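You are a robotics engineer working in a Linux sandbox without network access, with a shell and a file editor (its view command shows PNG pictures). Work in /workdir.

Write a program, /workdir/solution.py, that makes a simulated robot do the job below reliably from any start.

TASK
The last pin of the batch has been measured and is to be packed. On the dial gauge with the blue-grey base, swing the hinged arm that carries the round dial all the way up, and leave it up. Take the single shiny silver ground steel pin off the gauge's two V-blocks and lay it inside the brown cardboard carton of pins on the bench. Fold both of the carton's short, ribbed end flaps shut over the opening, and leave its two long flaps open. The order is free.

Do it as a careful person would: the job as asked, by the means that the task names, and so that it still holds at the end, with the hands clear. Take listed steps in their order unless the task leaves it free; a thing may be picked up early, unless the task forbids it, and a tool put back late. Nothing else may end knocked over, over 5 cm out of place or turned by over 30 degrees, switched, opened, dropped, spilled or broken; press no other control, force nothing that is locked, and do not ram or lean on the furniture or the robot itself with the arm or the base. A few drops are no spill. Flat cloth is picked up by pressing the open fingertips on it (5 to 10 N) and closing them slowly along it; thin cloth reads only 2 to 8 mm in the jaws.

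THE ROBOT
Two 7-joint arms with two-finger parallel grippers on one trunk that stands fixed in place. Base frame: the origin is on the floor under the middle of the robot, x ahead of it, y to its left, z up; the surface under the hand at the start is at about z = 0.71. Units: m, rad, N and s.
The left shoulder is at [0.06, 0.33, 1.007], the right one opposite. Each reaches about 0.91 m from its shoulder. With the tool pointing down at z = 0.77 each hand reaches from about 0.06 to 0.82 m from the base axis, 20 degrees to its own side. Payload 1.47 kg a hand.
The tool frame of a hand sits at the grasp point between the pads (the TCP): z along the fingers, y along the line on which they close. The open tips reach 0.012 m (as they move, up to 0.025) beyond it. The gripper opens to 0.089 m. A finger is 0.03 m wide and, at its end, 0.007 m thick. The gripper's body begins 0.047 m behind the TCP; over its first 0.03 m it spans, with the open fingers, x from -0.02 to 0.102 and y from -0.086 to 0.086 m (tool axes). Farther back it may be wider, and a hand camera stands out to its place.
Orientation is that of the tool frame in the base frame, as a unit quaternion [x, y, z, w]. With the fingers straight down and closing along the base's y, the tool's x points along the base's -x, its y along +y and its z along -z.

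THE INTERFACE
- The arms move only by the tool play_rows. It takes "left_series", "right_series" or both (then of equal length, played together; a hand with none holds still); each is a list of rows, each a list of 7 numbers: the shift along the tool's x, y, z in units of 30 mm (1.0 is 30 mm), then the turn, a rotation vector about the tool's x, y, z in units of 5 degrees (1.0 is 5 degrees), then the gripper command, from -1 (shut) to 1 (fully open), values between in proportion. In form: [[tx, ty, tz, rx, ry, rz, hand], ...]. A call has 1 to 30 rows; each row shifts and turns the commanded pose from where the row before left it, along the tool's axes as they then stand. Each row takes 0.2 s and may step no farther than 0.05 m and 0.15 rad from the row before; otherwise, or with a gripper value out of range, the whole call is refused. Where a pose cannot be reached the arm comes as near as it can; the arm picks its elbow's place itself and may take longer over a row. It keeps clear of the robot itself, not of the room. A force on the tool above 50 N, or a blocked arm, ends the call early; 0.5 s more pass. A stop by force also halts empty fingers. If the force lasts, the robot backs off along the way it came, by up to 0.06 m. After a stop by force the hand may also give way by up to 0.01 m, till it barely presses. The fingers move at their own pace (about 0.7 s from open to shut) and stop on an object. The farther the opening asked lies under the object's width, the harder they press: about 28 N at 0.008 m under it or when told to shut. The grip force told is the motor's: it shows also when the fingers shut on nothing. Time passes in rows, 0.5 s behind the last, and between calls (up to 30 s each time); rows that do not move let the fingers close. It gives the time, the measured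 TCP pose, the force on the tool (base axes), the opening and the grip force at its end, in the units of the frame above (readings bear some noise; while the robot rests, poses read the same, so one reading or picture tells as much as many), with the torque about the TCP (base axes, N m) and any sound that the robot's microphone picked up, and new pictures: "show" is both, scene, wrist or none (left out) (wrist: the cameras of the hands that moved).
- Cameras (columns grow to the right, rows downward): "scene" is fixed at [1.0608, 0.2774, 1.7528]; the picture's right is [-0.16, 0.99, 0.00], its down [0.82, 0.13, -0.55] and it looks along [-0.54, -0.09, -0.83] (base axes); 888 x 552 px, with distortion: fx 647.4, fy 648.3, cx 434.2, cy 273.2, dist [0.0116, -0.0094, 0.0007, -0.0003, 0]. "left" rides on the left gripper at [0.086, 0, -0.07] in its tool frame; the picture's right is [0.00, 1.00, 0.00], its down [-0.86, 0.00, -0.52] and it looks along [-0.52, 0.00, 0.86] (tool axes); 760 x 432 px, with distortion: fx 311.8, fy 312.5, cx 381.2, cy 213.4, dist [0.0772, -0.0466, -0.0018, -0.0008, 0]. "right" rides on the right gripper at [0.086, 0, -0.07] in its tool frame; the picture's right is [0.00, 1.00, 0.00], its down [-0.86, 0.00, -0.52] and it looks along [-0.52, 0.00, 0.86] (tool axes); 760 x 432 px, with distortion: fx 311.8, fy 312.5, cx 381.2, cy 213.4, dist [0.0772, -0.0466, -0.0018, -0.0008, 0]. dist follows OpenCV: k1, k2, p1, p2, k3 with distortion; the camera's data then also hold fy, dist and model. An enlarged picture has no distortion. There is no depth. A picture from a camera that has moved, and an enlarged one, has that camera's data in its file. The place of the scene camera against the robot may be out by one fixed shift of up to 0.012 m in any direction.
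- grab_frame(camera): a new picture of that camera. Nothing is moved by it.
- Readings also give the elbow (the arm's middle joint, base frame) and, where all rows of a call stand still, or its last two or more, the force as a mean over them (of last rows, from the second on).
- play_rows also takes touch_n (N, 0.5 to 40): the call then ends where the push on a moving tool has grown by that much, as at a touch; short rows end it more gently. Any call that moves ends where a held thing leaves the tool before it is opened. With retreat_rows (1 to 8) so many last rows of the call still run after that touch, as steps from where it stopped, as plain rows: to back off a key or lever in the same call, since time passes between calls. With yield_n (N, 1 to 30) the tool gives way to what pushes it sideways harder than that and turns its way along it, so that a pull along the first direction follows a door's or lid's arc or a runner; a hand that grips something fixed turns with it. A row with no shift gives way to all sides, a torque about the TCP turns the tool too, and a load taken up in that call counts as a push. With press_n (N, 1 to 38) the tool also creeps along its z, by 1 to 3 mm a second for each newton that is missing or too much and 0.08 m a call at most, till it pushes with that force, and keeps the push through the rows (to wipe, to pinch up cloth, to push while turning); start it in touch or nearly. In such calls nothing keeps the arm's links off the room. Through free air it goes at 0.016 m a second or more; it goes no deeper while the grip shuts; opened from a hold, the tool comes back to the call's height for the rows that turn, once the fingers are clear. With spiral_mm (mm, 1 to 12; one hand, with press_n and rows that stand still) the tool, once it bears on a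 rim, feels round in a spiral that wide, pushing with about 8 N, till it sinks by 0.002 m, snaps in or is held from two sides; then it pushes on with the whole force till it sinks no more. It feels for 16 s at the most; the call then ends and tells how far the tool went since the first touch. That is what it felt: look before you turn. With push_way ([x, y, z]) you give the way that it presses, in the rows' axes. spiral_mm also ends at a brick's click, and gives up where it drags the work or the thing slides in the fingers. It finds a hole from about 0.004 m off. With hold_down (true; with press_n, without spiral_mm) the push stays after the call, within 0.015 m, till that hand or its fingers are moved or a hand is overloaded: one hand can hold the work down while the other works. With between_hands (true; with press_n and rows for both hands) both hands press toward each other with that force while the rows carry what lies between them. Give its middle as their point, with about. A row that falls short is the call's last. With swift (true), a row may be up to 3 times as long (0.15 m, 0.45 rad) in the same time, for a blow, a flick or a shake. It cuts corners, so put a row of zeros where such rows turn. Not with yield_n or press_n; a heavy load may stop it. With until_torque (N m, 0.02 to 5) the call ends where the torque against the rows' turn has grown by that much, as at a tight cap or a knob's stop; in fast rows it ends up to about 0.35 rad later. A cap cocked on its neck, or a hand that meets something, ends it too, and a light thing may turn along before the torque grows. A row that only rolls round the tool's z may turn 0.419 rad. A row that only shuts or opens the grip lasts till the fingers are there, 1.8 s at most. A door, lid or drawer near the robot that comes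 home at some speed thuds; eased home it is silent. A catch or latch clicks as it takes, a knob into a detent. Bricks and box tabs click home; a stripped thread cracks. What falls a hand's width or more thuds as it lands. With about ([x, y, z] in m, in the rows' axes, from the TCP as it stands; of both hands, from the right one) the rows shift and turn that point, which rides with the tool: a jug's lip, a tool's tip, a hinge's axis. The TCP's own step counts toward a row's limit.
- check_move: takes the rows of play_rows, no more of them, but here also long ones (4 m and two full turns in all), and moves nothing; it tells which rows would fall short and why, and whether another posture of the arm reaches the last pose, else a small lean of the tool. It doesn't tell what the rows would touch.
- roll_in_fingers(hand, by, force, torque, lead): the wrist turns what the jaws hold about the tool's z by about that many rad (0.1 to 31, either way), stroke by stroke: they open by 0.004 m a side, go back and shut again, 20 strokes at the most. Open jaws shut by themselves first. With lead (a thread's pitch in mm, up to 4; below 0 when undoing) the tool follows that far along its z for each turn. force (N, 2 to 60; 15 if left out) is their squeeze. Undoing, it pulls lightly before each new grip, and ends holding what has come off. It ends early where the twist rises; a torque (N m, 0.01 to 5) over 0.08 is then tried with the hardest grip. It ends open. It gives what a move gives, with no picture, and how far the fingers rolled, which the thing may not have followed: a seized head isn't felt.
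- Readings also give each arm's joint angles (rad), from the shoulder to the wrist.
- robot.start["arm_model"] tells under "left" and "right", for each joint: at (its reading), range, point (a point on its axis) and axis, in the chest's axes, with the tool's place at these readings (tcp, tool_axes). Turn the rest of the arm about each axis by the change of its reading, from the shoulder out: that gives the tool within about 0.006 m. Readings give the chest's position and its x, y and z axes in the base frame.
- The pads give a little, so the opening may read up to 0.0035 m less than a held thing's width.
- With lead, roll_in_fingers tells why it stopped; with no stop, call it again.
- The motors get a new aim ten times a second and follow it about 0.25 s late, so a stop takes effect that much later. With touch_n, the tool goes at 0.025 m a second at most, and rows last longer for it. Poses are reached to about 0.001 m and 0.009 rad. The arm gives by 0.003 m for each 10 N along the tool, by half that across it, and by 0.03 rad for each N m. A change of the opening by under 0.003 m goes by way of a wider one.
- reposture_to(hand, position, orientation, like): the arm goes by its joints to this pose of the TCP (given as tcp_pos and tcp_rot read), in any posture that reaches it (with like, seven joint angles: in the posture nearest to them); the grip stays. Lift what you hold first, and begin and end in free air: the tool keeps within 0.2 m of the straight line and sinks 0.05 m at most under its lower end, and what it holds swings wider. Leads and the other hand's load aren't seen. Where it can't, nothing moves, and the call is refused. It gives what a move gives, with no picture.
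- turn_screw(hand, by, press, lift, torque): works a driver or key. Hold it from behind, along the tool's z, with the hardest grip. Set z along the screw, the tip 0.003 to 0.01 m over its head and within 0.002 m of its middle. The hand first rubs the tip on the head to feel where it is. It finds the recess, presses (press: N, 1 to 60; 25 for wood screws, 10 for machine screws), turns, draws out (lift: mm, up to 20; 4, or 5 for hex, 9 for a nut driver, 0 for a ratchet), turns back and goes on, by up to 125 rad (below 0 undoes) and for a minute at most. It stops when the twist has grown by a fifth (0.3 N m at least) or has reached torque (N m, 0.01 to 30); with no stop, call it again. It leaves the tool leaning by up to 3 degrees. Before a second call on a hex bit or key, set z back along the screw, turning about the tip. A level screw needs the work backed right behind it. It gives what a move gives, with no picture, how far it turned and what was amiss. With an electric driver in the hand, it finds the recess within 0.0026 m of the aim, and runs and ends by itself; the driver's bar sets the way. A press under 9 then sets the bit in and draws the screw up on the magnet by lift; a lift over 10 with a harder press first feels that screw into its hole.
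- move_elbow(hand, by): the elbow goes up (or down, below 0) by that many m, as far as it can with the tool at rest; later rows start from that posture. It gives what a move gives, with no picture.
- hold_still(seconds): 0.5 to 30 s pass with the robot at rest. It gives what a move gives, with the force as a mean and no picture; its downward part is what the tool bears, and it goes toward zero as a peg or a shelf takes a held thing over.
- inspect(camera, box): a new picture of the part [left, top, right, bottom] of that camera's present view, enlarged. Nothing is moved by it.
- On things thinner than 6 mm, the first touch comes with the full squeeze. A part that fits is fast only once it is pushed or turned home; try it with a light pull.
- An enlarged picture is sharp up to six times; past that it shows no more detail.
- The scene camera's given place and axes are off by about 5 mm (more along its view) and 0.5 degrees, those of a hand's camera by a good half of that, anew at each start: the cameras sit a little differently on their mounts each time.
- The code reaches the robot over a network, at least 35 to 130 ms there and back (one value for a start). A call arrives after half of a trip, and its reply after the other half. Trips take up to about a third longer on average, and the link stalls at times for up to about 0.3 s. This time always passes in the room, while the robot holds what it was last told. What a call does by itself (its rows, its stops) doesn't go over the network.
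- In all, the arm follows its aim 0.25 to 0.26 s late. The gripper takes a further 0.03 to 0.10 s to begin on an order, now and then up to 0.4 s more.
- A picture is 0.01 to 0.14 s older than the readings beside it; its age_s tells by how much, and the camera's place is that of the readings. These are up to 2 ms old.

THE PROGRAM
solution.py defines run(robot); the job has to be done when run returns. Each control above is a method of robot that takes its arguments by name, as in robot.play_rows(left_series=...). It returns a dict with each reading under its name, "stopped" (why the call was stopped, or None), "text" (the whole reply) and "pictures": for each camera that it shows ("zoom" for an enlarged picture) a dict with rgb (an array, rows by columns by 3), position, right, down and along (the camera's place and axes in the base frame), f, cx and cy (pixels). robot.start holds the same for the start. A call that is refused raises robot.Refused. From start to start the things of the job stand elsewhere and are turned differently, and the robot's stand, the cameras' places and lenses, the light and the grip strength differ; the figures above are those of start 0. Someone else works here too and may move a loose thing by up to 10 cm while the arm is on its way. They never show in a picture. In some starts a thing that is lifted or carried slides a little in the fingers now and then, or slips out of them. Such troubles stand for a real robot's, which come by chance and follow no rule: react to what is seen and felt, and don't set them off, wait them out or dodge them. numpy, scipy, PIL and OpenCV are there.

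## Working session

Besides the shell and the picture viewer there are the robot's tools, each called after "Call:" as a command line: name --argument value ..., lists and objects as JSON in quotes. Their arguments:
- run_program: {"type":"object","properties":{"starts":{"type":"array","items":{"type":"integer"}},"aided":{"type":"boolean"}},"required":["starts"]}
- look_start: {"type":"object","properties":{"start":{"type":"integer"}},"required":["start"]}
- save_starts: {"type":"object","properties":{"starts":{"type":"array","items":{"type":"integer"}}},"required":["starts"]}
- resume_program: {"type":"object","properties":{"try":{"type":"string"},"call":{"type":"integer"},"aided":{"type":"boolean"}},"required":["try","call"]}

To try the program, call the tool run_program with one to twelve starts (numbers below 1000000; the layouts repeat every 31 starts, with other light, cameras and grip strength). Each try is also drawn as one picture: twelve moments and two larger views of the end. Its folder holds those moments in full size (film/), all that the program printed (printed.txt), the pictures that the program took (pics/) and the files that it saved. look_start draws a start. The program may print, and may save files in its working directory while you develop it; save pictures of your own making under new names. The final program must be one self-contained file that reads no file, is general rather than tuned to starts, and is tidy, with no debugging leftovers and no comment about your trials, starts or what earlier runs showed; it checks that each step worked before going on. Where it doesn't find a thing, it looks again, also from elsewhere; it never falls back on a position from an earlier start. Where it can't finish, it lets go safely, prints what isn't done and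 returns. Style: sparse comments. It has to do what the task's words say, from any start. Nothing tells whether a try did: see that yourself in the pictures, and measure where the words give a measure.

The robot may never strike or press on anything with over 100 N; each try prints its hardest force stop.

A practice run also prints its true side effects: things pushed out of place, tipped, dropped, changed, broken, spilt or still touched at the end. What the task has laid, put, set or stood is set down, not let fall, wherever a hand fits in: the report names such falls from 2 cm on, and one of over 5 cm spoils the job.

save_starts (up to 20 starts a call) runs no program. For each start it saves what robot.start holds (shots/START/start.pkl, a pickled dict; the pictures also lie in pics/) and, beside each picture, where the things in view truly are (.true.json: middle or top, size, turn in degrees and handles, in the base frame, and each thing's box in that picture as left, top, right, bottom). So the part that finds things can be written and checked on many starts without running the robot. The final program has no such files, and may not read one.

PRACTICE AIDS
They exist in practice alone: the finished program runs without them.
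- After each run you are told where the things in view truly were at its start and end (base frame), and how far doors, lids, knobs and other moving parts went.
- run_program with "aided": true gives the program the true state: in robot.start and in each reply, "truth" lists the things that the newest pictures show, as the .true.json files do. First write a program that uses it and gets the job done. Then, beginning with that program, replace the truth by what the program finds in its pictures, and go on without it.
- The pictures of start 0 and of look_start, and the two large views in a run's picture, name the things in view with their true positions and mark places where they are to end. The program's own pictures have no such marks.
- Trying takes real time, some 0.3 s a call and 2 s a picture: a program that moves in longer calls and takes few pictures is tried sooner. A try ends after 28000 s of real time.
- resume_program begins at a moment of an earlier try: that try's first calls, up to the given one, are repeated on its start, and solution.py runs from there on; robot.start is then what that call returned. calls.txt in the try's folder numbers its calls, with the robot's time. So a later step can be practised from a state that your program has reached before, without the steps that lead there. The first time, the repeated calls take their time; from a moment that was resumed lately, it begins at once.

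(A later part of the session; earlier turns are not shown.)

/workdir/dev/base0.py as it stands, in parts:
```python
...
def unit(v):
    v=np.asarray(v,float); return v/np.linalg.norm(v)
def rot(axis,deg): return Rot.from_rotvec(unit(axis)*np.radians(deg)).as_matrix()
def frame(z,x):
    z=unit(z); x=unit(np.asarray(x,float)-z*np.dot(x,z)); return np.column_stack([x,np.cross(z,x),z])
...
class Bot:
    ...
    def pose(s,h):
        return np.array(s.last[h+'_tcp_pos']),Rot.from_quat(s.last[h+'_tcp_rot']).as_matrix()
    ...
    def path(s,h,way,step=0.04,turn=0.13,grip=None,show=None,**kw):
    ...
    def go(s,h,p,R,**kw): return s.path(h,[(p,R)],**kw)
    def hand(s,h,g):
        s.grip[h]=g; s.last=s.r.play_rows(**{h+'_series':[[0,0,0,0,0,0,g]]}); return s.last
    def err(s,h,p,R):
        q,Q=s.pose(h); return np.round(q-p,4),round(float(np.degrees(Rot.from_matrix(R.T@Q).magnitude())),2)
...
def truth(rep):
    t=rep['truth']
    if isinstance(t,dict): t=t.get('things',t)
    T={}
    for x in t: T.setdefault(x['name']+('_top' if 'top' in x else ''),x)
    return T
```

```bash
cd /workdir/runs/004_start1; cat > /workdir/dev/mont.py <<'E'
import cv2,numpy as np,sys
def mont(files,cols=2,w=760,out='/workdir/pics/m.png',labels=True):
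    ims=[]
    for f in files:
        im=cv2.imread(f) if isinstance(f,str) else f
        im=cv2.resize(im,(w,int(im.shape[0]*w/im.shape[1])),interpolation=cv2.INTER_AREA if im.shape[1]>w else cv2.INTER_CUBIC)
        if labels and isinstance(f,str): cv2.putText(im,'/'.join(f.split('/')[-3:]).replace('/pics','').replace('/film','')[-32:],(4,14),0,0.45,(0,255,255),1)
        ims.append(im)
    H=max(i.shape[0] for i in ims)
    ims=[np.vstack([i,np.zeros((H-i.shape[0],w,3),np.uint8)]) for i in ims]
    while len(ims)%cols: ims.append(ims[0]*0)
    cv2.imwrite(out,np.vstack([np.hstack(ims[i:i+cols]) for i in range(0,len(ims),cols)]))
if __name__=='__main__':
    mont(sys.argv[3:],int(sys.argv[1]),int(sys.argv[2]))
E
python3 /workdir/dev/mont.py 2 760 pics/002_left.png pics/003_zoom.png pics/006_right.png pics/011_left.png pics/012_zoom.png pics/014_left.png
```

```text
(no output)
```

View /workdir/pics/m.png

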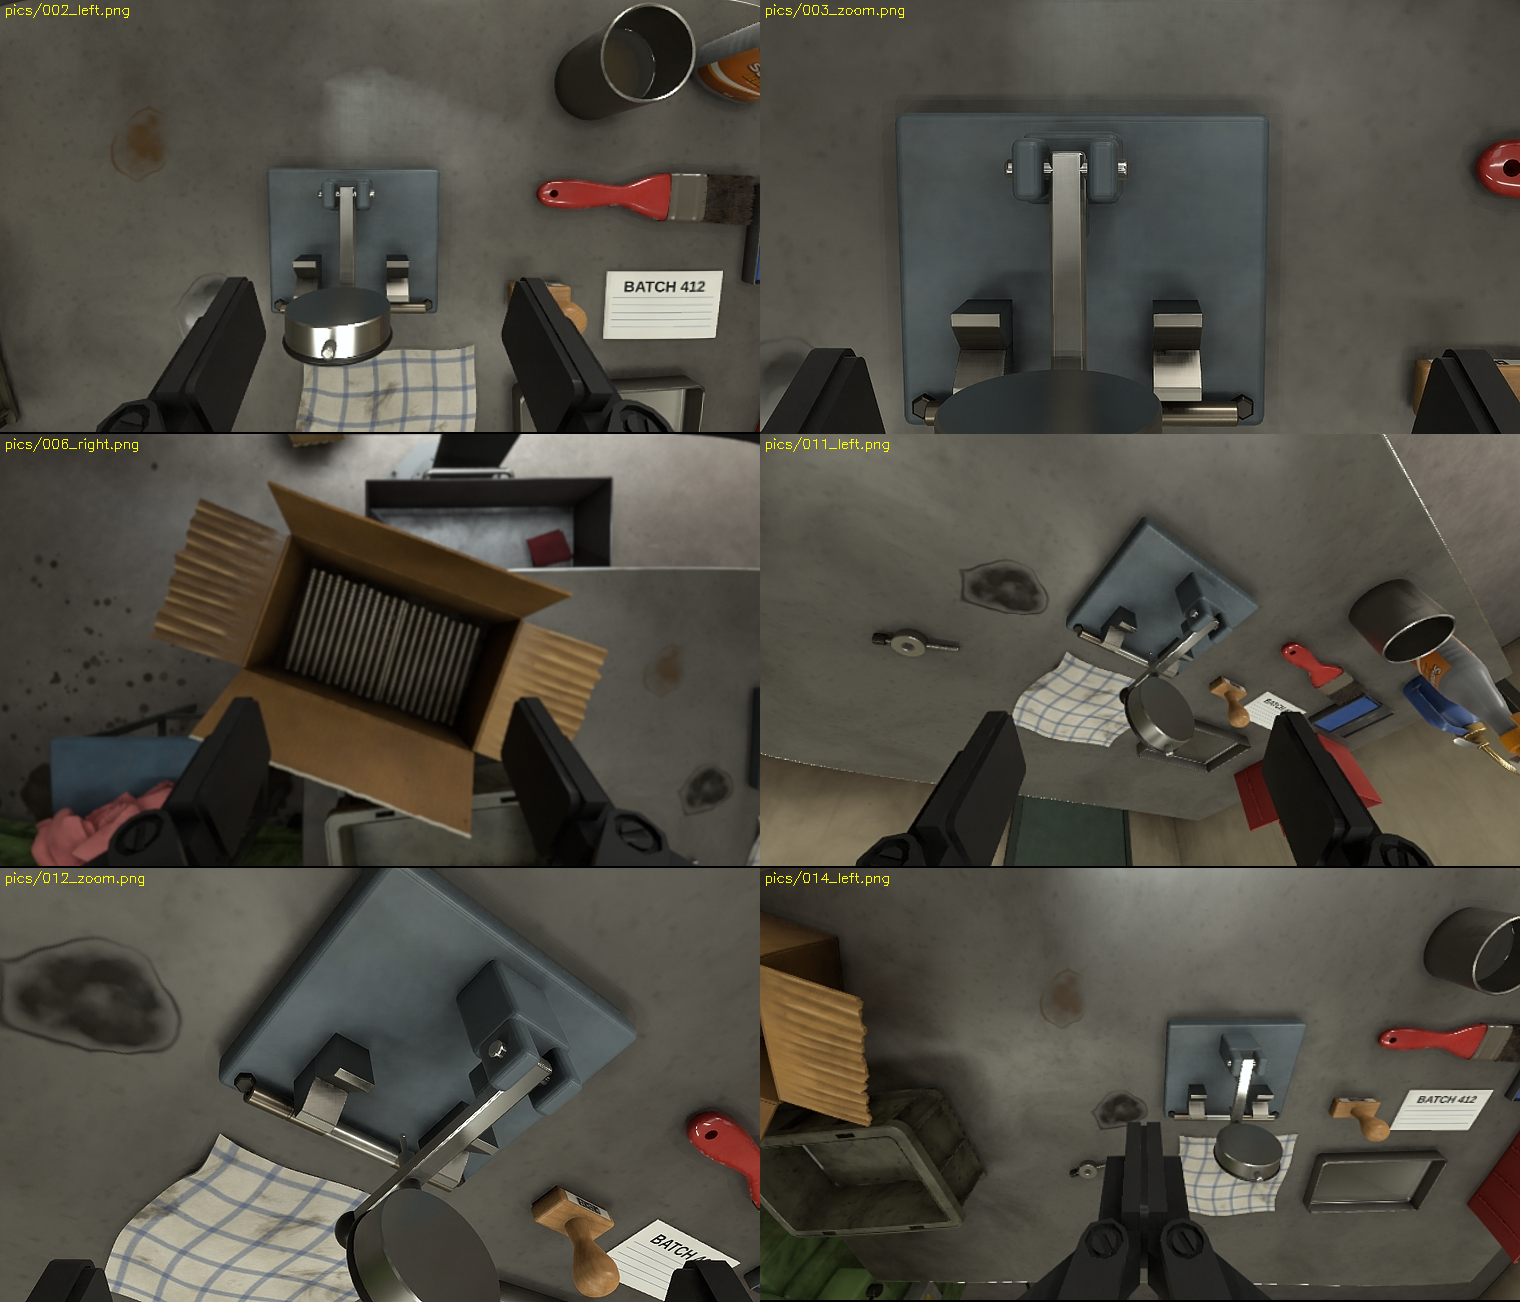

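```bash
cd /workdir/dev; cat > kin.py <<'E'
class Kin:
    def __init__(s,model,chest):
        s.at=np.array(model['at']); s.lo,s.hi=np.array(model['range']).T
        s.pt=np.array(model['point'])+chest; s.ax=np.array([unit(a) for a in model['axis']])
        s.tcp=np.array(model['tcp'])+chest
        s.R=Rot.from_matrix(np.array(model['tool_axes']).T).as_matrix()
        s.K=np.array([[[0,-a[2],a[1]],[a[2],0,-a[0]],[-a[1],a[0],0]] for a in s.ax]); s.K2=s.K@s.K
    def fk(s,q):
        d=q-s.at; E=np.eye(3)+np.sin(d)[:,None,None]*s.K+(1-np.cos(d))[:,None,None]*s.K2
        R=np.eye(3); t=np.zeros(3); P=np.empty((7,3)); A=np.empty((7,3))
        for i in range(7):
            P[i]=R@s.pt[i]+t; A[i]=R@s.ax[i]; R=R@E[i]; t=P[i]-R@s.pt[i]
        return R@s.tcp+t,R@s.R,P,A
    def ik(s,p,R,q,it=40,margin=0.08):
        q=np.array(q,float)
        for _ in range(it):
            x,Q,P,A=s.fk(q); e=np.r_[p-x,0.25*cv2.Rodrigues(R@Q.T)[0].ravel()]; n=np.linalg.norm(e)
            if n<4e-4: break
            J=np.vstack([np.cross(A,x-P).T,0.25*A.T]); e*=min(1,0.12/n)
            free=np.ones(7)
            for _ in range(2):
                Jf=J*free; dq=Jf.T@np.linalg.solve(Jf@Jf.T+4e-4*np.eye(6),e)
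                hit=((q+dq>s.hi-margin)&(dq>0))|((q+dq<s.lo+margin)&(dq<0))
                if not hit.any(): break
                free[hit]=0
            q=np.clip(q+dq,s.lo+margin,s.hi-margin)
        return q,n
    def solve(s,p,R):
        h=np.arctan2(*(p-s.pt[0]-0.2*R[:,2])[1::-1])*s.ax[0,2]
        best=None
        for q7 in (0,2,-2):
            q,n=s.ik(p,R,[h,0.2,0,1.6,0,1.3,q7])
            c=n*1000+abs(q[2])+0.3*abs(q[4])
            if best is None or c<best[0]: best=(c,q,n)
            if c<1.2: break
        return best[1:]
E
cat > t.py <<'E'
exec(open('base0.py').read());exec(open('kin.py').read())
import time
d=pickle.load(open('../shots/1/start.pkl','rb'))
K={h:Kin(d['arm_model'][h],np.array(d['chest position'])) for h in('left','right')}
np.set_printoptions(precision=3,suppress=True)
print(K['left'].fk(np.array([1.096, 1.463, -2.274, 1.812, 1.246, 2.217, 2.278]))[:2])
print(K['right'].fk(np.array([0.464, -0.675, -0.353, 2.204, -0.216, 1.585, -2.958]))[:2])
t=time.time()
for x in (0.67,0.72,0.77,0.82,0.87):
  for tilt in (0,10,20,30,45):
    R=rot([0,1,0],-tilt)@frame([0,0,-1],[1,0,0]); print(x,tilt,*K['left'].solve(np.array([x,0.45,0.8]),R))
print(time.time()-t)
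E
python3 t.py
```

```text
(array([0.5  , 0.299, 1.05 ]), array([[-1.   ,  0.   , -0.001],
       [ 0.   ,  1.   , -0.005],
       [ 0.001, -0.005, -1.   ]]))
(array([ 0.352, -0.352,  1.099]), array([[-1.   ,  0.002, -0.004],
       [ 0.002,  1.   ,  0.001],
       [ 0.004,  0.001, -1.   ]]))
0.67 0 [-0.208  0.699  0.018  1.539 -0.015  0.904 -0.185] 5.1065784310212235e-05
0.67 10 [-0.234  0.601  0.036  1.761  0.027  0.609 -0.226] 3.724227289086472e-05
0.67 20 [-0.278  0.546  0.081  1.938  0.1    0.319 -0.305] 7.273901723015477e-05
0.67 30 [-0.391  0.541  0.214  2.07   0.224  0.03  -0.457] 2.7777489036064192e-05
0.67 45 [-0.773  0.698  0.64   2.192  0.269 -0.415 -0.701] 1.529560492122183e-05
0.72 0 [-0.191  0.883  0.018  1.216 -0.016  1.042 -0.171] 0.000270151884622502
0.72 10 [-0.214  0.753  0.034  1.497  0.015  0.72  -0.201] 0.00011162857856402328
0.72 20 [-0.248  0.679  0.067  1.706  0.066  0.416 -0.259] 0.00012814016549719841
0.72 30 [-0.319  0.655  0.152  1.86   0.147  0.12  -0.363] 0.00039409239013933167
0.72 45 [-0.586  0.746  0.462  1.999  0.186 -0.314 -0.558] 0.00016119520095055672
0.77 0 [-0.173  1.214  0.018  0.617 -0.017  1.309 -0.162] 0.00029140059204813793
0.77 10 [-0.195  0.946  0.032  1.155  0.006  0.869 -0.182] 5.0433377541648867e-05
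0.77 20 [-0.222  0.833  0.057  1.431  0.043  0.535 -0.224] 0.0003573456114262884
0.77 30 [-0.27   0.788  0.115  1.615  0.099  0.23  -0.301] 1.6839486642213088e-05
0.77 45 [-0.451  0.832  0.339  1.781  0.129 -0.206 -0.454] 0.0001409988633162556
0.82 0 [-0.158  1.294  0.004  0.496 -0.004  1.259 -0.155] 0.0331461648766993
0.82 10 [-0.171  1.36   0.031  0.4   -0.002  1.202 -0.166] 0.0028911810450501572
0.82 20 [-0.197  1.04   0.05   1.055  0.027  0.703 -0.197] 0.00015437568586744807
0.82 30 [-0.232  0.949  0.092  1.315  0.067  0.365 -0.254] 7.211565207908997e-05
0.82 45 [-0.352  0.949  0.256  1.525  0.097 -0.083 -0.385] 0.00027910078735452024
0.87 0 [-0.148  1.202  0.003  0.702 -0.003  1.038 -0.146] 0.07377448929218781
0.87 10 [-0.161  1.341  0.032  0.472 -0.005  1.051 -0.155] 0.03981486201075018
0.87 20 [-0.175  1.341  0.058  0.51   0.001  0.923 -0.172] 0.012726792577967012
0.87 30 [-0.196  1.192  0.075  0.864  0.042  0.572 -0.216] 0.00016724393965803064
0.87 45 [-0.275  1.11   0.196  1.197  0.074  0.074 -0.33 ] 4.750687236030178e-05
0.0824425220489502
```

```bash
cd /workdir/dev; cat > base1.py <<'E'
class Bot2(Bot):
    def __init__(s,robot):
        Bot.__init__(s,robot)
        m=robot.start.get('arm_model') or MODEL
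        s.k={h:Kin(m[h],np.array([0,0,1.007])) for h in('left','right')}
    def jump(s,h,p,R):
        q,n=s.k[h].solve(np.asarray(p,float),R)
        if n>1e-3: print('no ik',h,p,n)
        try: s.last=s.r.reposture_to(hand=h,position=[float(v) for v in p],orientation=[float(v) for v in Rot.from_matrix(R).as_quat()],like=[float(v) for v in q])
        except s.r.Refused as e: print('refused',e); return
        print('jump',h,s.err(h,p,R),np.round(q,2),np.round(s.last[h+'_joint angles'],2),s.last['time_s'],s.last['stopped'])
    def campose(s,target,direction,dist,xdir):
        R=frame(direction,xdir)@rot([0,1,0],31.1)
        return np.asarray(target)-unit(direction)*dist-R@np.array([0.086,0,-0.07]),R
OUT=frame([0,0,-1],[1,0,0])
E
python3 - <<'E'
import pickle
d=pickle.load(open('../shots/1/start.pkl','rb'))
open('base1.py','a').write('MODEL='+repr(d['arm_model'])+'\n')
E
cat > e2.py <<'E'
def run(robot):
    b=Bot2(robot)
    T=truth(robot.start); pv=np.array(T['comparator arm']['pivot']); c=np.array(T['pin carton']['centre'])
    g=pv+[0.065,0,0.0]
    b.jump('left',*b.campose(g,[0,0,-1],0.25,[1,0,0])); robot.grab_frame(camera='left'); robot.inspect(camera='left',box=[200,100,560,320])
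    b.jump('left',*b.campose(g,[-0.55,0,-1],0.23,[1,0,0])); robot.grab_frame(camera='left')
    b.jump('left',[0.45,0.5,1.1],OUT)
    p,R=b.campose(g,[0,1,-0.15],0.25,[0,0,-1])
    b.jump('right',p+[0,0,0.2],R); b.go('right',p,R); print(b.err('right',p,R))
    robot.grab_frame(camera='right'); robot.inspect(camera='right',box=[230,110,530,300])
    b.go('right',p+[0,0,0.2],R)
    t=np.array([0.5,0.25,1.05])
    b.jump('left',t,OUT)
    p,R=b.campose(t+[0,0,0.08],[0,1,0],0.4,[0,0,-1])
    b.jump('right',p,R)
    robot.inspect(camera='right',box=[150,60,610,340])
    b.go('left',t,rot(Z,90)@OUT)
    for g in (1,-0.3,-1):
        b.hand('left',g); robot.inspect(camera='right',box=[150,60,610,340]); print(b.last['left_gripper_width'])
    b.go('left',t,OUT);  robot.inspect(camera='right',box=[150,60,610,340])
E
cat base0.py kin.py base1.py e2.py > ../solution.py
```

```text
(no output)
```

Call:
run_program --starts '[22]' --aided true

```text
start 22: the program ran to its end; ended at 34 s after 23 calls; force stops 0; side effects: gauge arm was not taken as far as it goes; picture: runs/005_start22/film.png
truly, at the start (base frame, m): comparator arm middle [0.618, 0.37, 0.833], turned to -0.0 degrees (shut 0.0, open 100.0); ground steel pin middle [0.578, 0.34, 0.738], turned 82.0 degrees; pin carton top [0.472, -0.265, 0.714], turned -93.0 degrees; pin carton outer short flap middle [0.483, -0.07, 0.826], turned to 170.2 degrees (shut 0.0, open 140.0); pin carton inner short flap middle [0.461, -0.461, 0.819], turned to 178.2 degrees (shut 0.0, open 140.0); pin carton taped flap middle [0.355, -0.258, 0.852], turned to 136.2 degrees (shut 0.0, open 140.0); pin carton plain flap middle [0.564, -0.27, 0.866], turned to 99.0 degrees (shut 0.0, open 140.0);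 pin carton middle [0.472, -0.265, 0.765], turned -93.0 degrees; unground steel pin middle [0.466, -0.252, 0.73], turned 1.0 degrees; unground steel pin middle [0.468, -0.24, 0.73], turned 1.0 degrees; unground steel pin middle [0.467, -0.265, 0.73], turned 1.0 degrees; unground steel pin middle [0.469, -0.228, 0.73], turned 1.0 degrees; unground steel pin middle [0.466, -0.277, 0.73], turned 1.0 degrees; unground steel pin middle [0.472, -0.215, 0.73], turned 1.0 degrees; unground steel pin middle [0.469, -0.203, 0.73], turned 1.0 degrees; unground steel pin middle [0.47, -0.19, 0.73], turned 1.0 degrees
truly, at the end (base frame, m): comparator arm middle [0.618, 0.37, 0.833], turned to -0.0 degrees (shut 0.0, open 100.0); ground steel pin middle [0.578, 0.34, 0.738], turned 82.0 degrees; pin carton outer short flap middle [0.483, -0.07, 0.826], turned to 170.2 degrees (shut 0.0, open 140.0); pin carton inner short flap middle [0.461, -0.461, 0.819], turned to 178.2 degrees (shut 0.0, open 140.0); comparator needle middle [0.63, 0.362, 0.837], turned to -135.0 degrees (shut -140.0, open 140.0); pin carton plain flap middle [0.564, -0.27, 0.866], turned to 99.0 degrees (shut 0.0, open 140.0); pin carton taped flap middle [0.355, -0.258, 0.852], turned to 136.2 degrees (shut 0.0, open 140.0)
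truly, parts that move: comparator arm turns from 0 (shut) to 100 (open) degrees: -0 at the start, -0 to -0 on the way, -0 at the end; pin carton outer short flap turns from 0 (shut) to 140 (open) degrees: 170.2 at the start, 170.2 to 170.2 on the way, 170.2 at the end; pin carton inner short flap turns from 0 (shut) to 140 (open) degrees: 178.2 at the start, 178.2 to 178.2 on the way, 178.2 at the end; pin carton taped flap turns from 0 (shut) to 140 (open) degrees: 136.2 at the start, 136.2 to 136.2 on the way, 136.2 at the end; pin carton plain flap turns from 0 (shut) to 140 (open) degrees: 99 at the start, 99 to 99 on the way, 99 at the end; comparator needle turns from -140 (shut) to 140 (open) degrees: -135 at the start, -135 to -135 on the way, -135 at the end; degreaser spray bottle trigger turns from 0 (shut) to 20 (open) degrees: -0 at the start, -0 to -0 on the way, -0 at the end; driving dog screw turns from 0 (shut) to 450 (open) degrees: 0 at the start, 0 to 0 on the way, 0 at the end
jump left (array([-0.0005,  0.0003, -0.0003]), 0.16) [-0.05 -0.11 -0.03  2.49  0.16  0.23 -0.22] [ 0.01 -0.12 -0.09  2.49  0.13  0.22 -0.2 ] 3.4 None
jump left (array([-0.0001,  0.0002,  0.0001]), 0.11) [-0.08  0.34  0.01  1.75  0.    1.01 -0.07] [-0.07  0.34 -0.    1.75  0.    1.01 -0.07] 5.3 None
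jump left (array([ 0.0008, -0.0004,  0.0002]), 0.26) [-0.43 -0.17  0.02  1.85  0.    1.47 -0.41] [-0.44 -0.17  0.03  1.84  0.01  1.47 -0.42] 7.5 None
jump right (array([ 0.0002,  0.0003, -0.0002]), 0.27) [ 0.69  0.75 -0.06  1.03  0.91  0.96  1.83] [ 0.68  0.75 -0.04  1.02  0.88  0.96  1.84] 13.0 None
(array([-0.0014, -0.0007,  0.0021]), 0.26)
jump left (array([-0.0006,  0.0014,  0.0004]), 0.23) [ 0.19 -0.11 -0.01  1.93 -0.    1.33  0.18] [ 0.16 -0.11  0.02  1.93  0.    1.33  0.17] 20.5 None
jump right (array([-0.0002,  0.0001,  0.0001]), 0.11) [ 0.23 -0.11 -0.02  1.91  1.07  1.28  1.48] [ 0.28 -0.11 -0.07  1.91  1.06  1.27  1.48] 23.1 None
0.0888
0.031
0.0003
```

```bash
cd /workdir/dev; ls ../runs/005_start22/pics/*.png | xargs -n1 basename | tr '\n' ' '; cat > cam.py <<'E'
class View:
    def __init__(s,pic):
        s.rgb=np.ascontiguousarray(pic['rgb']); s.pos=np.array(pic['position'],float)
        s.R=Rot.from_matrix(np.column_stack([pic['right'],pic['down'],pic['along']])).as_matrix()
        s.f=np.array([pic['f'],pic.get('fy',pic['f'])]); s.c=np.array([pic['cx'],pic['cy']])
        s.dist=np.array(pic.get('dist',np.zeros(5)),float)
    def project(s,P):
        c=(np.asarray(P,float)-s.pos)@s.R; z=np.maximum(c[...,2],1e-3); x=c[...,0]/z; y=c[...,1]/z
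        k1,k2,p1,p2,k3=s.dist; r=np.minimum(x*x+y*y,2.2); k=1+r*(k1+r*(k2+r*k3))
        return np.stack([x*k+2*p1*x*y+p2*(r+2*x*x),y*k+p1*(r+2*y*y)+2*p2*x*y],-1)*s.f+s.c
    def ray(s,uv):
        uv=np.asarray(uv,float); K=np.array([[s.f[0],0,s.c[0]],[0,s.f[1],s.c[1]],[0,0,1]])
        n=cv2.undistortPoints(uv.reshape(-1,1,2),K,s.dist).reshape(uv.shape)
        return np.concatenate([n,np.ones(uv.shape[:-1]+(1,))],-1)@s.R.T
    def warp(s,P,img=None):
        uv=s.project(P).astype(np.float32)
        return cv2.remap(s.rgb if img is None else img,uv[...,0],uv[...,1],cv2.INTER_LINEAR)
E
cat > dv.py <<'E'
import json,glob,os,sys
exec(open('/workdir/dev/base0.py').read());exec(open('/workdir/dev/kin.py').read());exec(open('/workdir/dev/cam.py').read())
from mont import mont
np.set_printoptions(precision=4,suppress=True,linewidth=160)
def loadpic(f):
    d=json.load(open(f.replace('.png','.json'))); d['rgb']=cv2.imread(f)[...,::-1].copy(); return d
def load(f): return View(loadpic(f))
def ortho(v,o,a,b,ra,rb,res=0.00025,grid=0.02):
    A=np.arange(ra[0],ra[1],res);B=np.arange(rb[1],rb[0],-res)
    P=np.array(o)+A[None,:,None]*np.array(a)+B[:,None,None]*np.array(b)
    im=v.warp(P)[...,::-1].copy(); im=(255*(im/255.)**0.7).astype(np.uint8)
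    for t in np.arange(np.ceil(ra[0]/grid)*grid,ra[1],grid):
        u=int(round((t-ra[0])/res)); im[::3,min(u,im.shape[1]-1)]=(0,255,255); cv2.putText(im,'%d'%round(t*1000),(u+2,12),0,0.4,(0,255,0),1)
    for t in np.arange(np.ceil(rb[0]/grid)*grid,rb[1],grid):
        u=min(int(round((rb[1]-t)/res)),im.shape[0]-1); im[u,::3]=(0,255,255); cv2.putText(im,'%d'%round(t*1000),(2,u-2),0,0.4,(0,255,0),1)
    return im
E
cat > t.py <<'E'
from dv import *
d='../runs/005_start22/pics/'; F=sorted(glob.glob(d+'*.png'))[3:]
print(F)
pv=np.array([0.535,0.37,0.792])
a=ortho(load(F[4]),pv,[1,0,0],[0,0,1],(-0.04,0.16),(-0.1,0.1))
b=ortho(load(F[1]),pv+[0,0,-0.06],[1,0,0],[0,1,0],(-0.04,0.16),(-0.1,0.1))
mont([a,b,F[2],F[3]],2,800)
E
python3 t.py
```

```text
000_left.png 000_right.png 000_scene.png 002_left.png 003_zoom.png 006_left.png 011_right.png 012_zoom.png 017_zoom.png 021_zoom.png 023_zoom.png 025_zoom.png 028_zoom.png ['../runs/005_start22/pics/002_left.png', '../runs/005_start22/pics/003_zoom.png', '../runs/005_start22/pics/006_left.png', '../runs/005_start22/pics/011_right.png', '../runs/005_start22/pics/012_zoom.png', '../runs/005_start22/pics/017_zoom.png', '../runs/005_start22/pics/021_zoom.png', '../runs/005_start22/pics/023_zoom.png', '../runs/005_start22/pics/025_zoom.png', '../runs/005_start22/pics/028_zoom.png']
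```

View /workdir/pics/m.png

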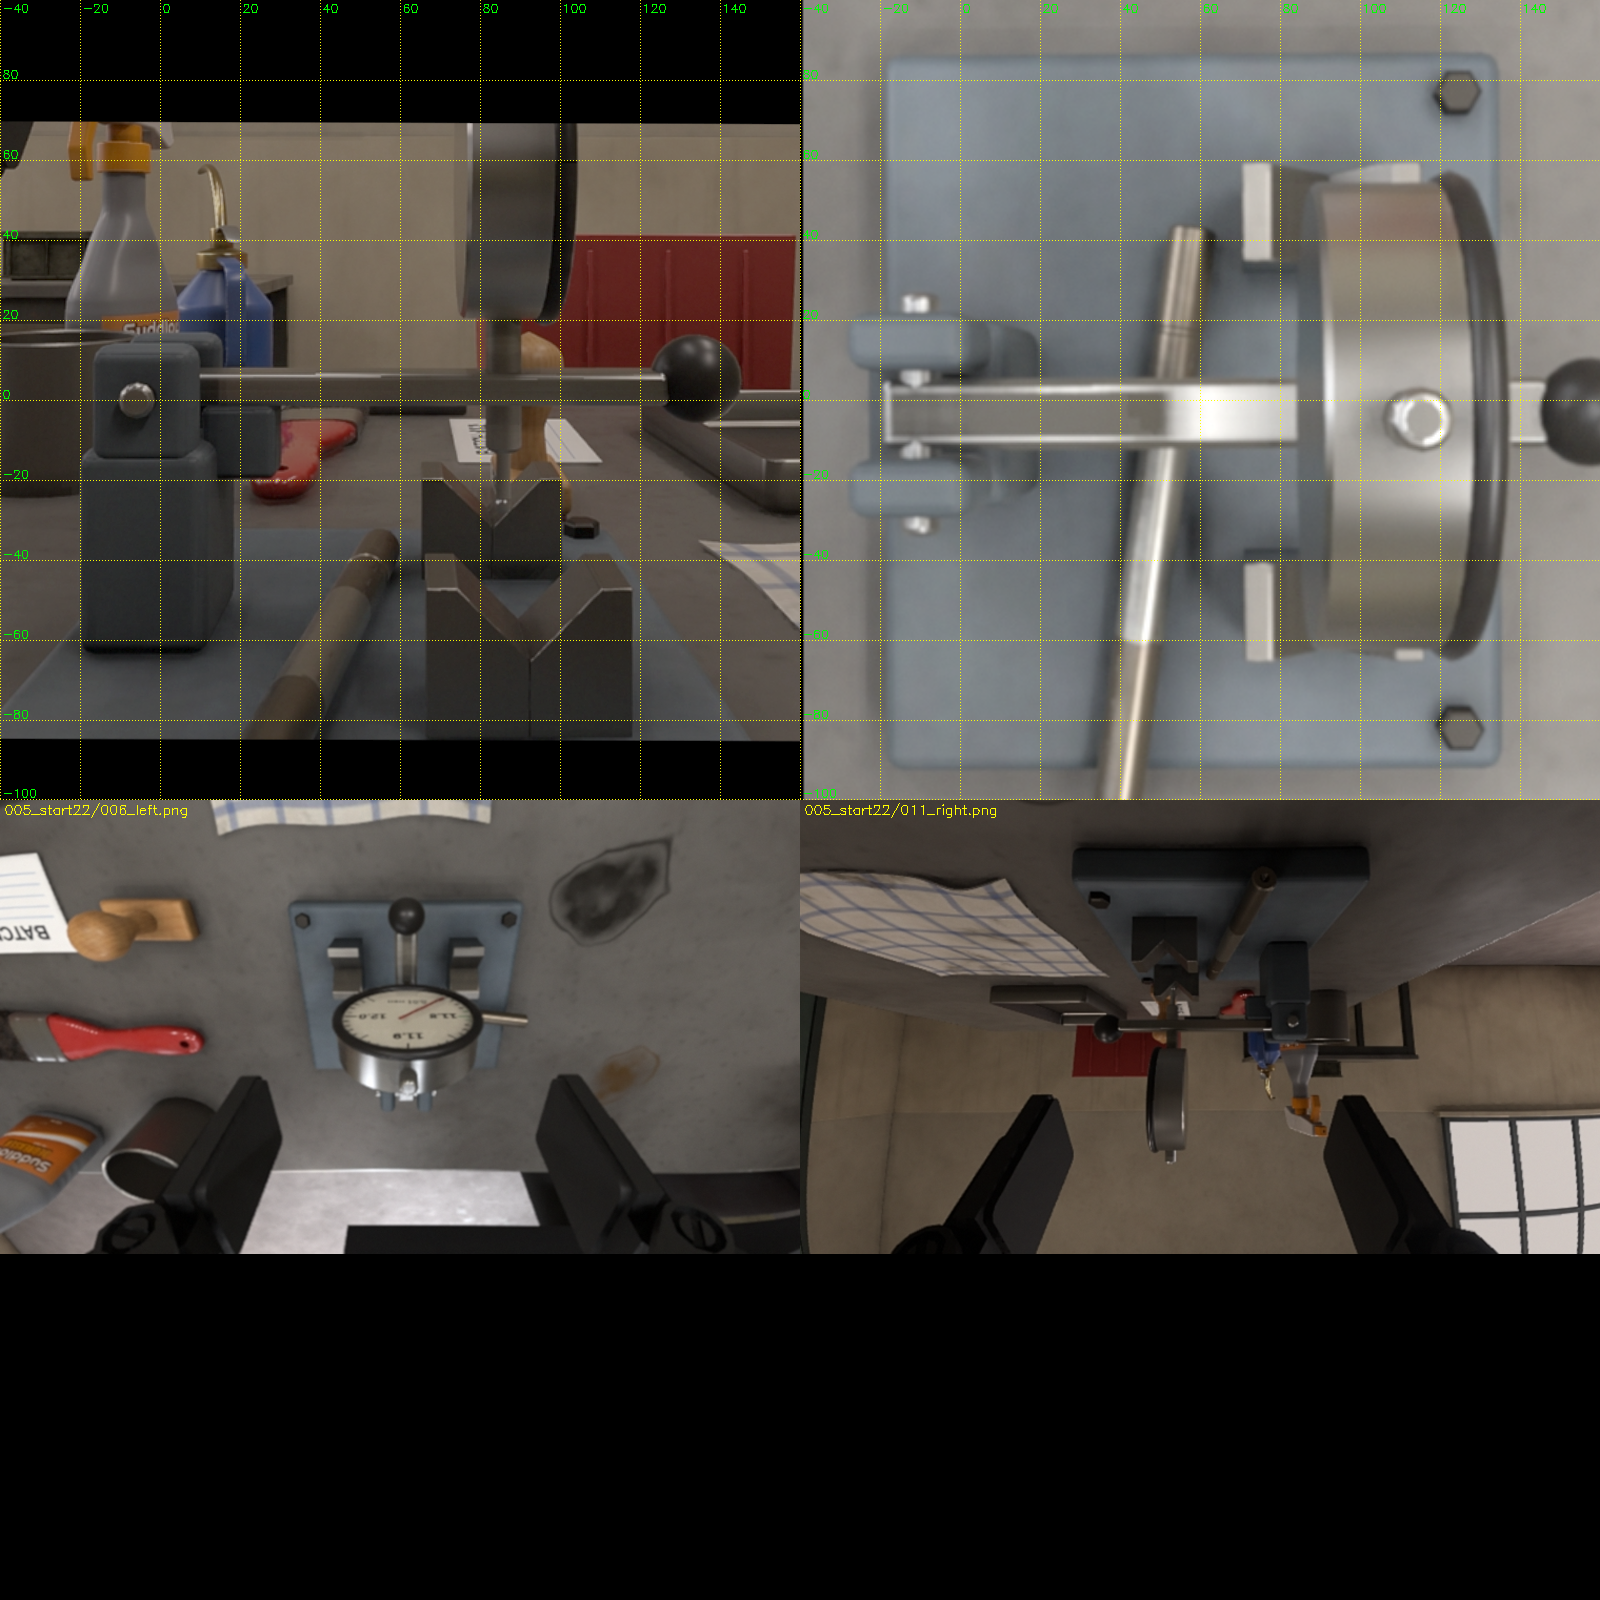

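```bash
cd /workdir/dev; cat > t.py <<'E'
from dv import *
d='../runs/005_start22/pics/'; F=sorted(glob.glob(d+'*.png'))[3:]
t=np.array([0.5,0.25,1.05])
ims=[ortho(load(F[i]),t,[1,0,0],[0,0,1],(-0.12,0.12),(-0.04,0.2),res=0.00045) for i in (5,6,7,8,9)]
mont(ims,3,533)
E
python3 t.py
```

```text
(no output)
```

View /workdir/pics/m.png

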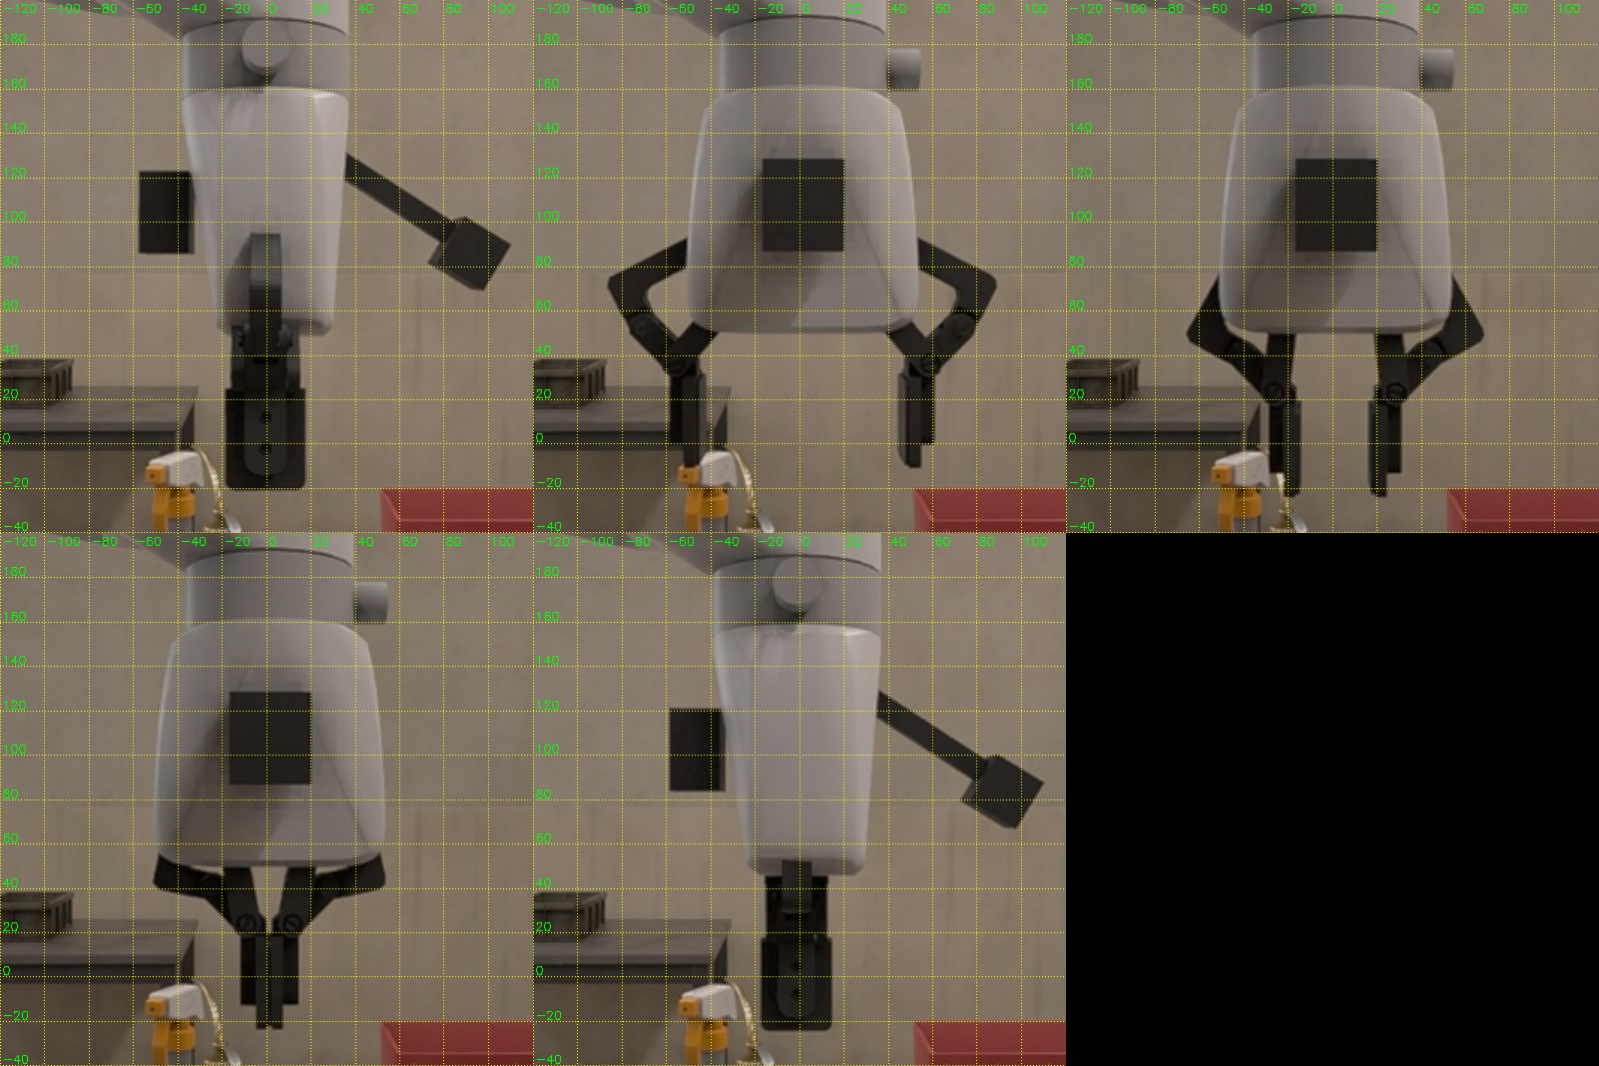

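```bash
cd /workdir/dev; cat > e3.py <<'E'
def run(robot):
    b=Bot2(robot)
    T=truth(robot.start); pv=np.array(T['comparator arm']['pivot']); c=np.array(T['pin carton']['centre'])
    def st(tag,name='comparator arm',cam='left'):
        T=truth(robot.grab_frame(camera=cam)); print(tag,T.get(name,{}).get('now'),b.last[cam+'_ft_force'],b.last[cam+'_gripper_width'],b.last[cam+'_grasp_force'],[l for l in b.last['text'].split('\n') if 'sound' in l or 'hear' in l])
    def knob(a):
        R=rot([0,-1,0],-8+0.3*a)@OUT
        return pv+rot([0,-1,0],a)@[0.135,0,0.002]-0.015*R[:,2],R
    p,R=knob(0)
    b.hand('left',-0.1)
    b.jump('left',p-0.12*R[:,2],R); b.go('left',p,R,step=0.015); st('at')
    for a0,a1 in((0,25),(25,75),(75,96)):
        b.hand('left',-1); st('grip')
        b.path('left',[knob(a) for a in np.linspace(a0,a1,12)[1:]]); b.last=robot.hold_still(seconds=0.5); st('moved')
        b.hand('left',-0.1); b.last=robot.hold_still(seconds=2); st('released')
    b.go('left',knob(96)[0]+[0,0,0.1],knob(96)[1]); st('end')
    # flap
    f=T['pin carton inner short flap']; h=np.array(f['pivot']); u=unit((h-c)*[1,1,0]); ax=np.cross(Z,u)
    def tip(a,r,tilt):
        z=-Z*np.cos(np.radians(tilt))-u*np.sin(np.radians(tilt)); R=frame(z,ax*np.sign(ax[0]))
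        return h+r*(-u*np.cos(np.radians(a))+Z*np.sin(np.radians(a)))-0.025*z,R
    b.hand('right',-1)
    p,R=tip(195,0.125,50)
    b.jump('right',p+[0,0,0.15],R); b.go('right',p,R)
    n='pin carton inner short flap'
    b.go('right',*tip(200,0.085,50),step=0.01); st('under',n,'right')
    for a,t in((180,50),(160,50),(130,45),(100,35),(70,20),(40,10),(15,0),(0,0),(-20,0)):
        b.go('right',*tip(a,0.08,t),step=0.01); st(a,n,'right')
        if a in(70,0,-20):
            p,R=b.pose('right'); b.go('right',*tip(a+60,0.08,t),step=0.02); b.last=robot.hold_still(seconds=2); st('  back',n,'right')
    robot.grab_frame(camera='scene')
E
cat base0.py kin.py base1.py e3.py > ../solution.py
```

```text
(no output)
```

Call:
run_program --starts '[22]' --aided true

```text
start 22: the program ran to its end; ended at 74 s after 63 calls; force stops 1, the hardest at 67 N; side effects: gauge arm was not taken as far as it goes; picture: runs/006_start22/film.png
truly, at the start (base frame, m): comparator arm middle [0.618, 0.37, 0.833], turned to -0.0 degrees (shut 0.0, open 100.0); ground steel pin middle [0.578, 0.34, 0.738], turned 82.0 degrees; pin carton top [0.472, -0.265, 0.714], turned -93.0 degrees; pin carton outer short flap middle [0.483, -0.07, 0.826], turned to 170.2 degrees (shut 0.0, open 140.0); pin carton inner short flap middle [0.461, -0.461, 0.819], turned to 178.2 degrees (shut 0.0, open 140.0); pin carton taped flap middle [0.355, -0.258, 0.852], turned to 136.2 degrees (shut 0.0, open 140.0); pin carton plain flap middle [0.564, -0.27, 0.866], turned to 99.0 degrees (shut 0.0, open 140.0); pin carton middle [0.472, -0.265, 0.765], turned -93.0 degrees; unground steel pin middle [0.466, -0.252, 0.73], turned 1.0 degrees; unground steel pin middle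 [0.468, -0.24, 0.73], turned 1.0 degrees; unground steel pin middle [0.467, -0.265, 0.73], turned 1.0 degrees; unground steel pin middle [0.469, -0.228, 0.73], turned 1.0 degrees; unground steel pin middle [0.466, -0.277, 0.73], turned 1.0 degrees; unground steel pin middle [0.472, -0.215, 0.73], turned 1.0 degrees; unground steel pin middle [0.469, -0.203, 0.73], turned 1.0 degrees; unground steel pin middle [0.47, -0.19, 0.73], turned 1.0 degrees
truly, at the end (base frame, m): comparator arm middle [0.618, 0.37, 0.833], turned to -0.0 degrees (shut 0.0, open 100.0); ground steel pin middle [0.578, 0.34, 0.738], turned 82.0 degrees; pin carton top [0.472, -0.265, 0.714], turned -93.0 degrees; pin carton outer short flap middle [0.483, -0.069, 0.826], turned to 170.4 degrees (shut 0.0, open 140.0); pin carton inner short flap middle [0.467, -0.357, 0.818], turned to -0.0 degrees (shut 0.0, open 140.0); pin carton plain flap middle [0.565, -0.27, 0.866], turned to 99.0 degrees (shut 0.0, open 140.0); pin carton taped flap middle [0.355, -0.258, 0.852], turned to 136.4 degrees (shut 0.0, open 140.0); pin carton middle [0.472, -0.265, 0.765], turned -93.0 degrees; unground steel pin middle [0.463, -0.345, 0.72], turned 1.0 degrees; unground steel pin middle [0.46, -0.357, 0.72], turned 1.0 degrees; unground steel pin middle [0.464, -0.333, 0.72], turned 1.0 degrees; unground steel pin middle [0.46, -0.37, 0.72], turned 1.0 degrees; unground steel pin middle [0.463, -0.32, 0.72], turned 1.0 degrees; unground steel pin middle [0.466, -0.277, 0.73], turned 1.0 degrees; unground steel pin middle [0.467, -0.308, 0.72], turned 1.0 degrees; unground steel pin middle [0.465, -0.296, 0.72], turned 1.0 degrees
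truly, parts that move: comparator arm turns from 0 (shut) to 100 (open) degrees: -0 at the start, -0 to 45.7 on the way, -0 at the end; pin carton outer short flap turns from 0 (shut) to 140 (open) degrees: 170.2 at the start, 170.2 to 170.4 on the way, 170.4 at the end; pin carton inner short flap turns from 0 (shut) to 140 (open) degrees: 178.2 at the start, -0 to 178.2 on the way, -0 at the end; pin carton taped flap turns from 0 (shut) to 140 (open) degrees: 136.2 at the start, 136.2 to 136.4 on the way, 136.4 at the end; pin carton plain flap turns from 0 (shut) to 140 (open) degrees: 99 at the start, 99 to 99 on the way, 99 at the end; driving dog screw turns from 0 (shut) to 450 (open) degrees: 0 at the start, 0 to 0 on the way, 0 at the end; comparator needle turns from -140 (shut) to 140 (open) degrees: -135 at the start, -135.1 to -135 on the way, -135.1 at the end
jump left (array([-0.0003,  0.0004, -0.0002]), 0.33) [-0.06  0.75  0.    1.05 -0.01  1.48 -0.06] [-0.06  0.74 -0.    1.06 -0.01  1.47 -0.06] 4.7 None
at -0.0 [0.0, 0.3, -0.1] 0.0396 0.0 []
grip -0.0 [0.4, -0.6, 0.6] 0.0217 24.9 []
moved 24.4 [-3.3, -1.1, -2.6] 0.0217 25.1 []
released -0.0 [-0.7, -0.5, 0.1] 0.0405 0.1 []
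grip -0.0 [0.1, 0.4, 1.2] 0.0 18.5 []
moved 42.3 [0.9, 0.0, 1.2] 0.0 18.7 []
released 42.4 [1.0, -0.2, 0.3] 0.04 0.3 []
grip 42.2 [0.5, -0.4, 1.8] 0.0 18.8 []
STOP stopped in row 4 (left hand): the held thing left the tool; the commanded pose is now the measured one
moved 45.3 [0.1, 0.5, 0.3] 0.0 19.3 []
released 45.1 [0.3, -1.2, 0.2] 0.0402 0.1 []
end 0.0 [-0.8, 0.0, -0.7] 0.0402 0.0 []
jump right (array([0.0004, 0.0004, 0.0001]), 0.22) [-0.91  0.41  0.11  1.68  0.56  1.7  -0.86] [-0.9   0.4   0.09  1.68  0.56  1.7  -0.86] 40.6 None
under 174.3 [-0.2, 0.4, 0.7] 0.0 16.2 []
180 161.8 [-0.5, -0.4, -0.6] 0.0 16.2 []
160 146.9 [-0.5, 0.7, 0.7] 0.0 15.6 []
130 121.3 [0.0, 0.6, 0.2] 0.0 16.5 []
100 93.6 [-0.3, -0.9, -0.3] 0.0 16.0 []
70 66.0 [0.4, -0.2, 0.1] 0.0 15.9 []
  back 66.0 [0.4, 0.2, 0.2] 0.0 16.0 []
40 39.4 [0.0, -0.1, -0.7] 0.0 16.2 []
15 11.9 [0.2, -0.8, 0.6] 0.0 16.1 []
0 -0.0 [0.2, 0.1, 0.9] 0.0 18.5 ['heard: thud']
  back -0.0 [0.0, -0.9, -0.3] 0.0 16.2 []
STOP stopped in row 11 (right hand): the force on the tool passed its limit at 67 N (the readings are from after the stop); the commanded pose is now the measured one
-20 -0.0 [-0.9, -0.1, 3.6] 0.0 19.0 []
  back -0.0 [0.1, -0.2, -0.6] 0.0 15.6 []
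```

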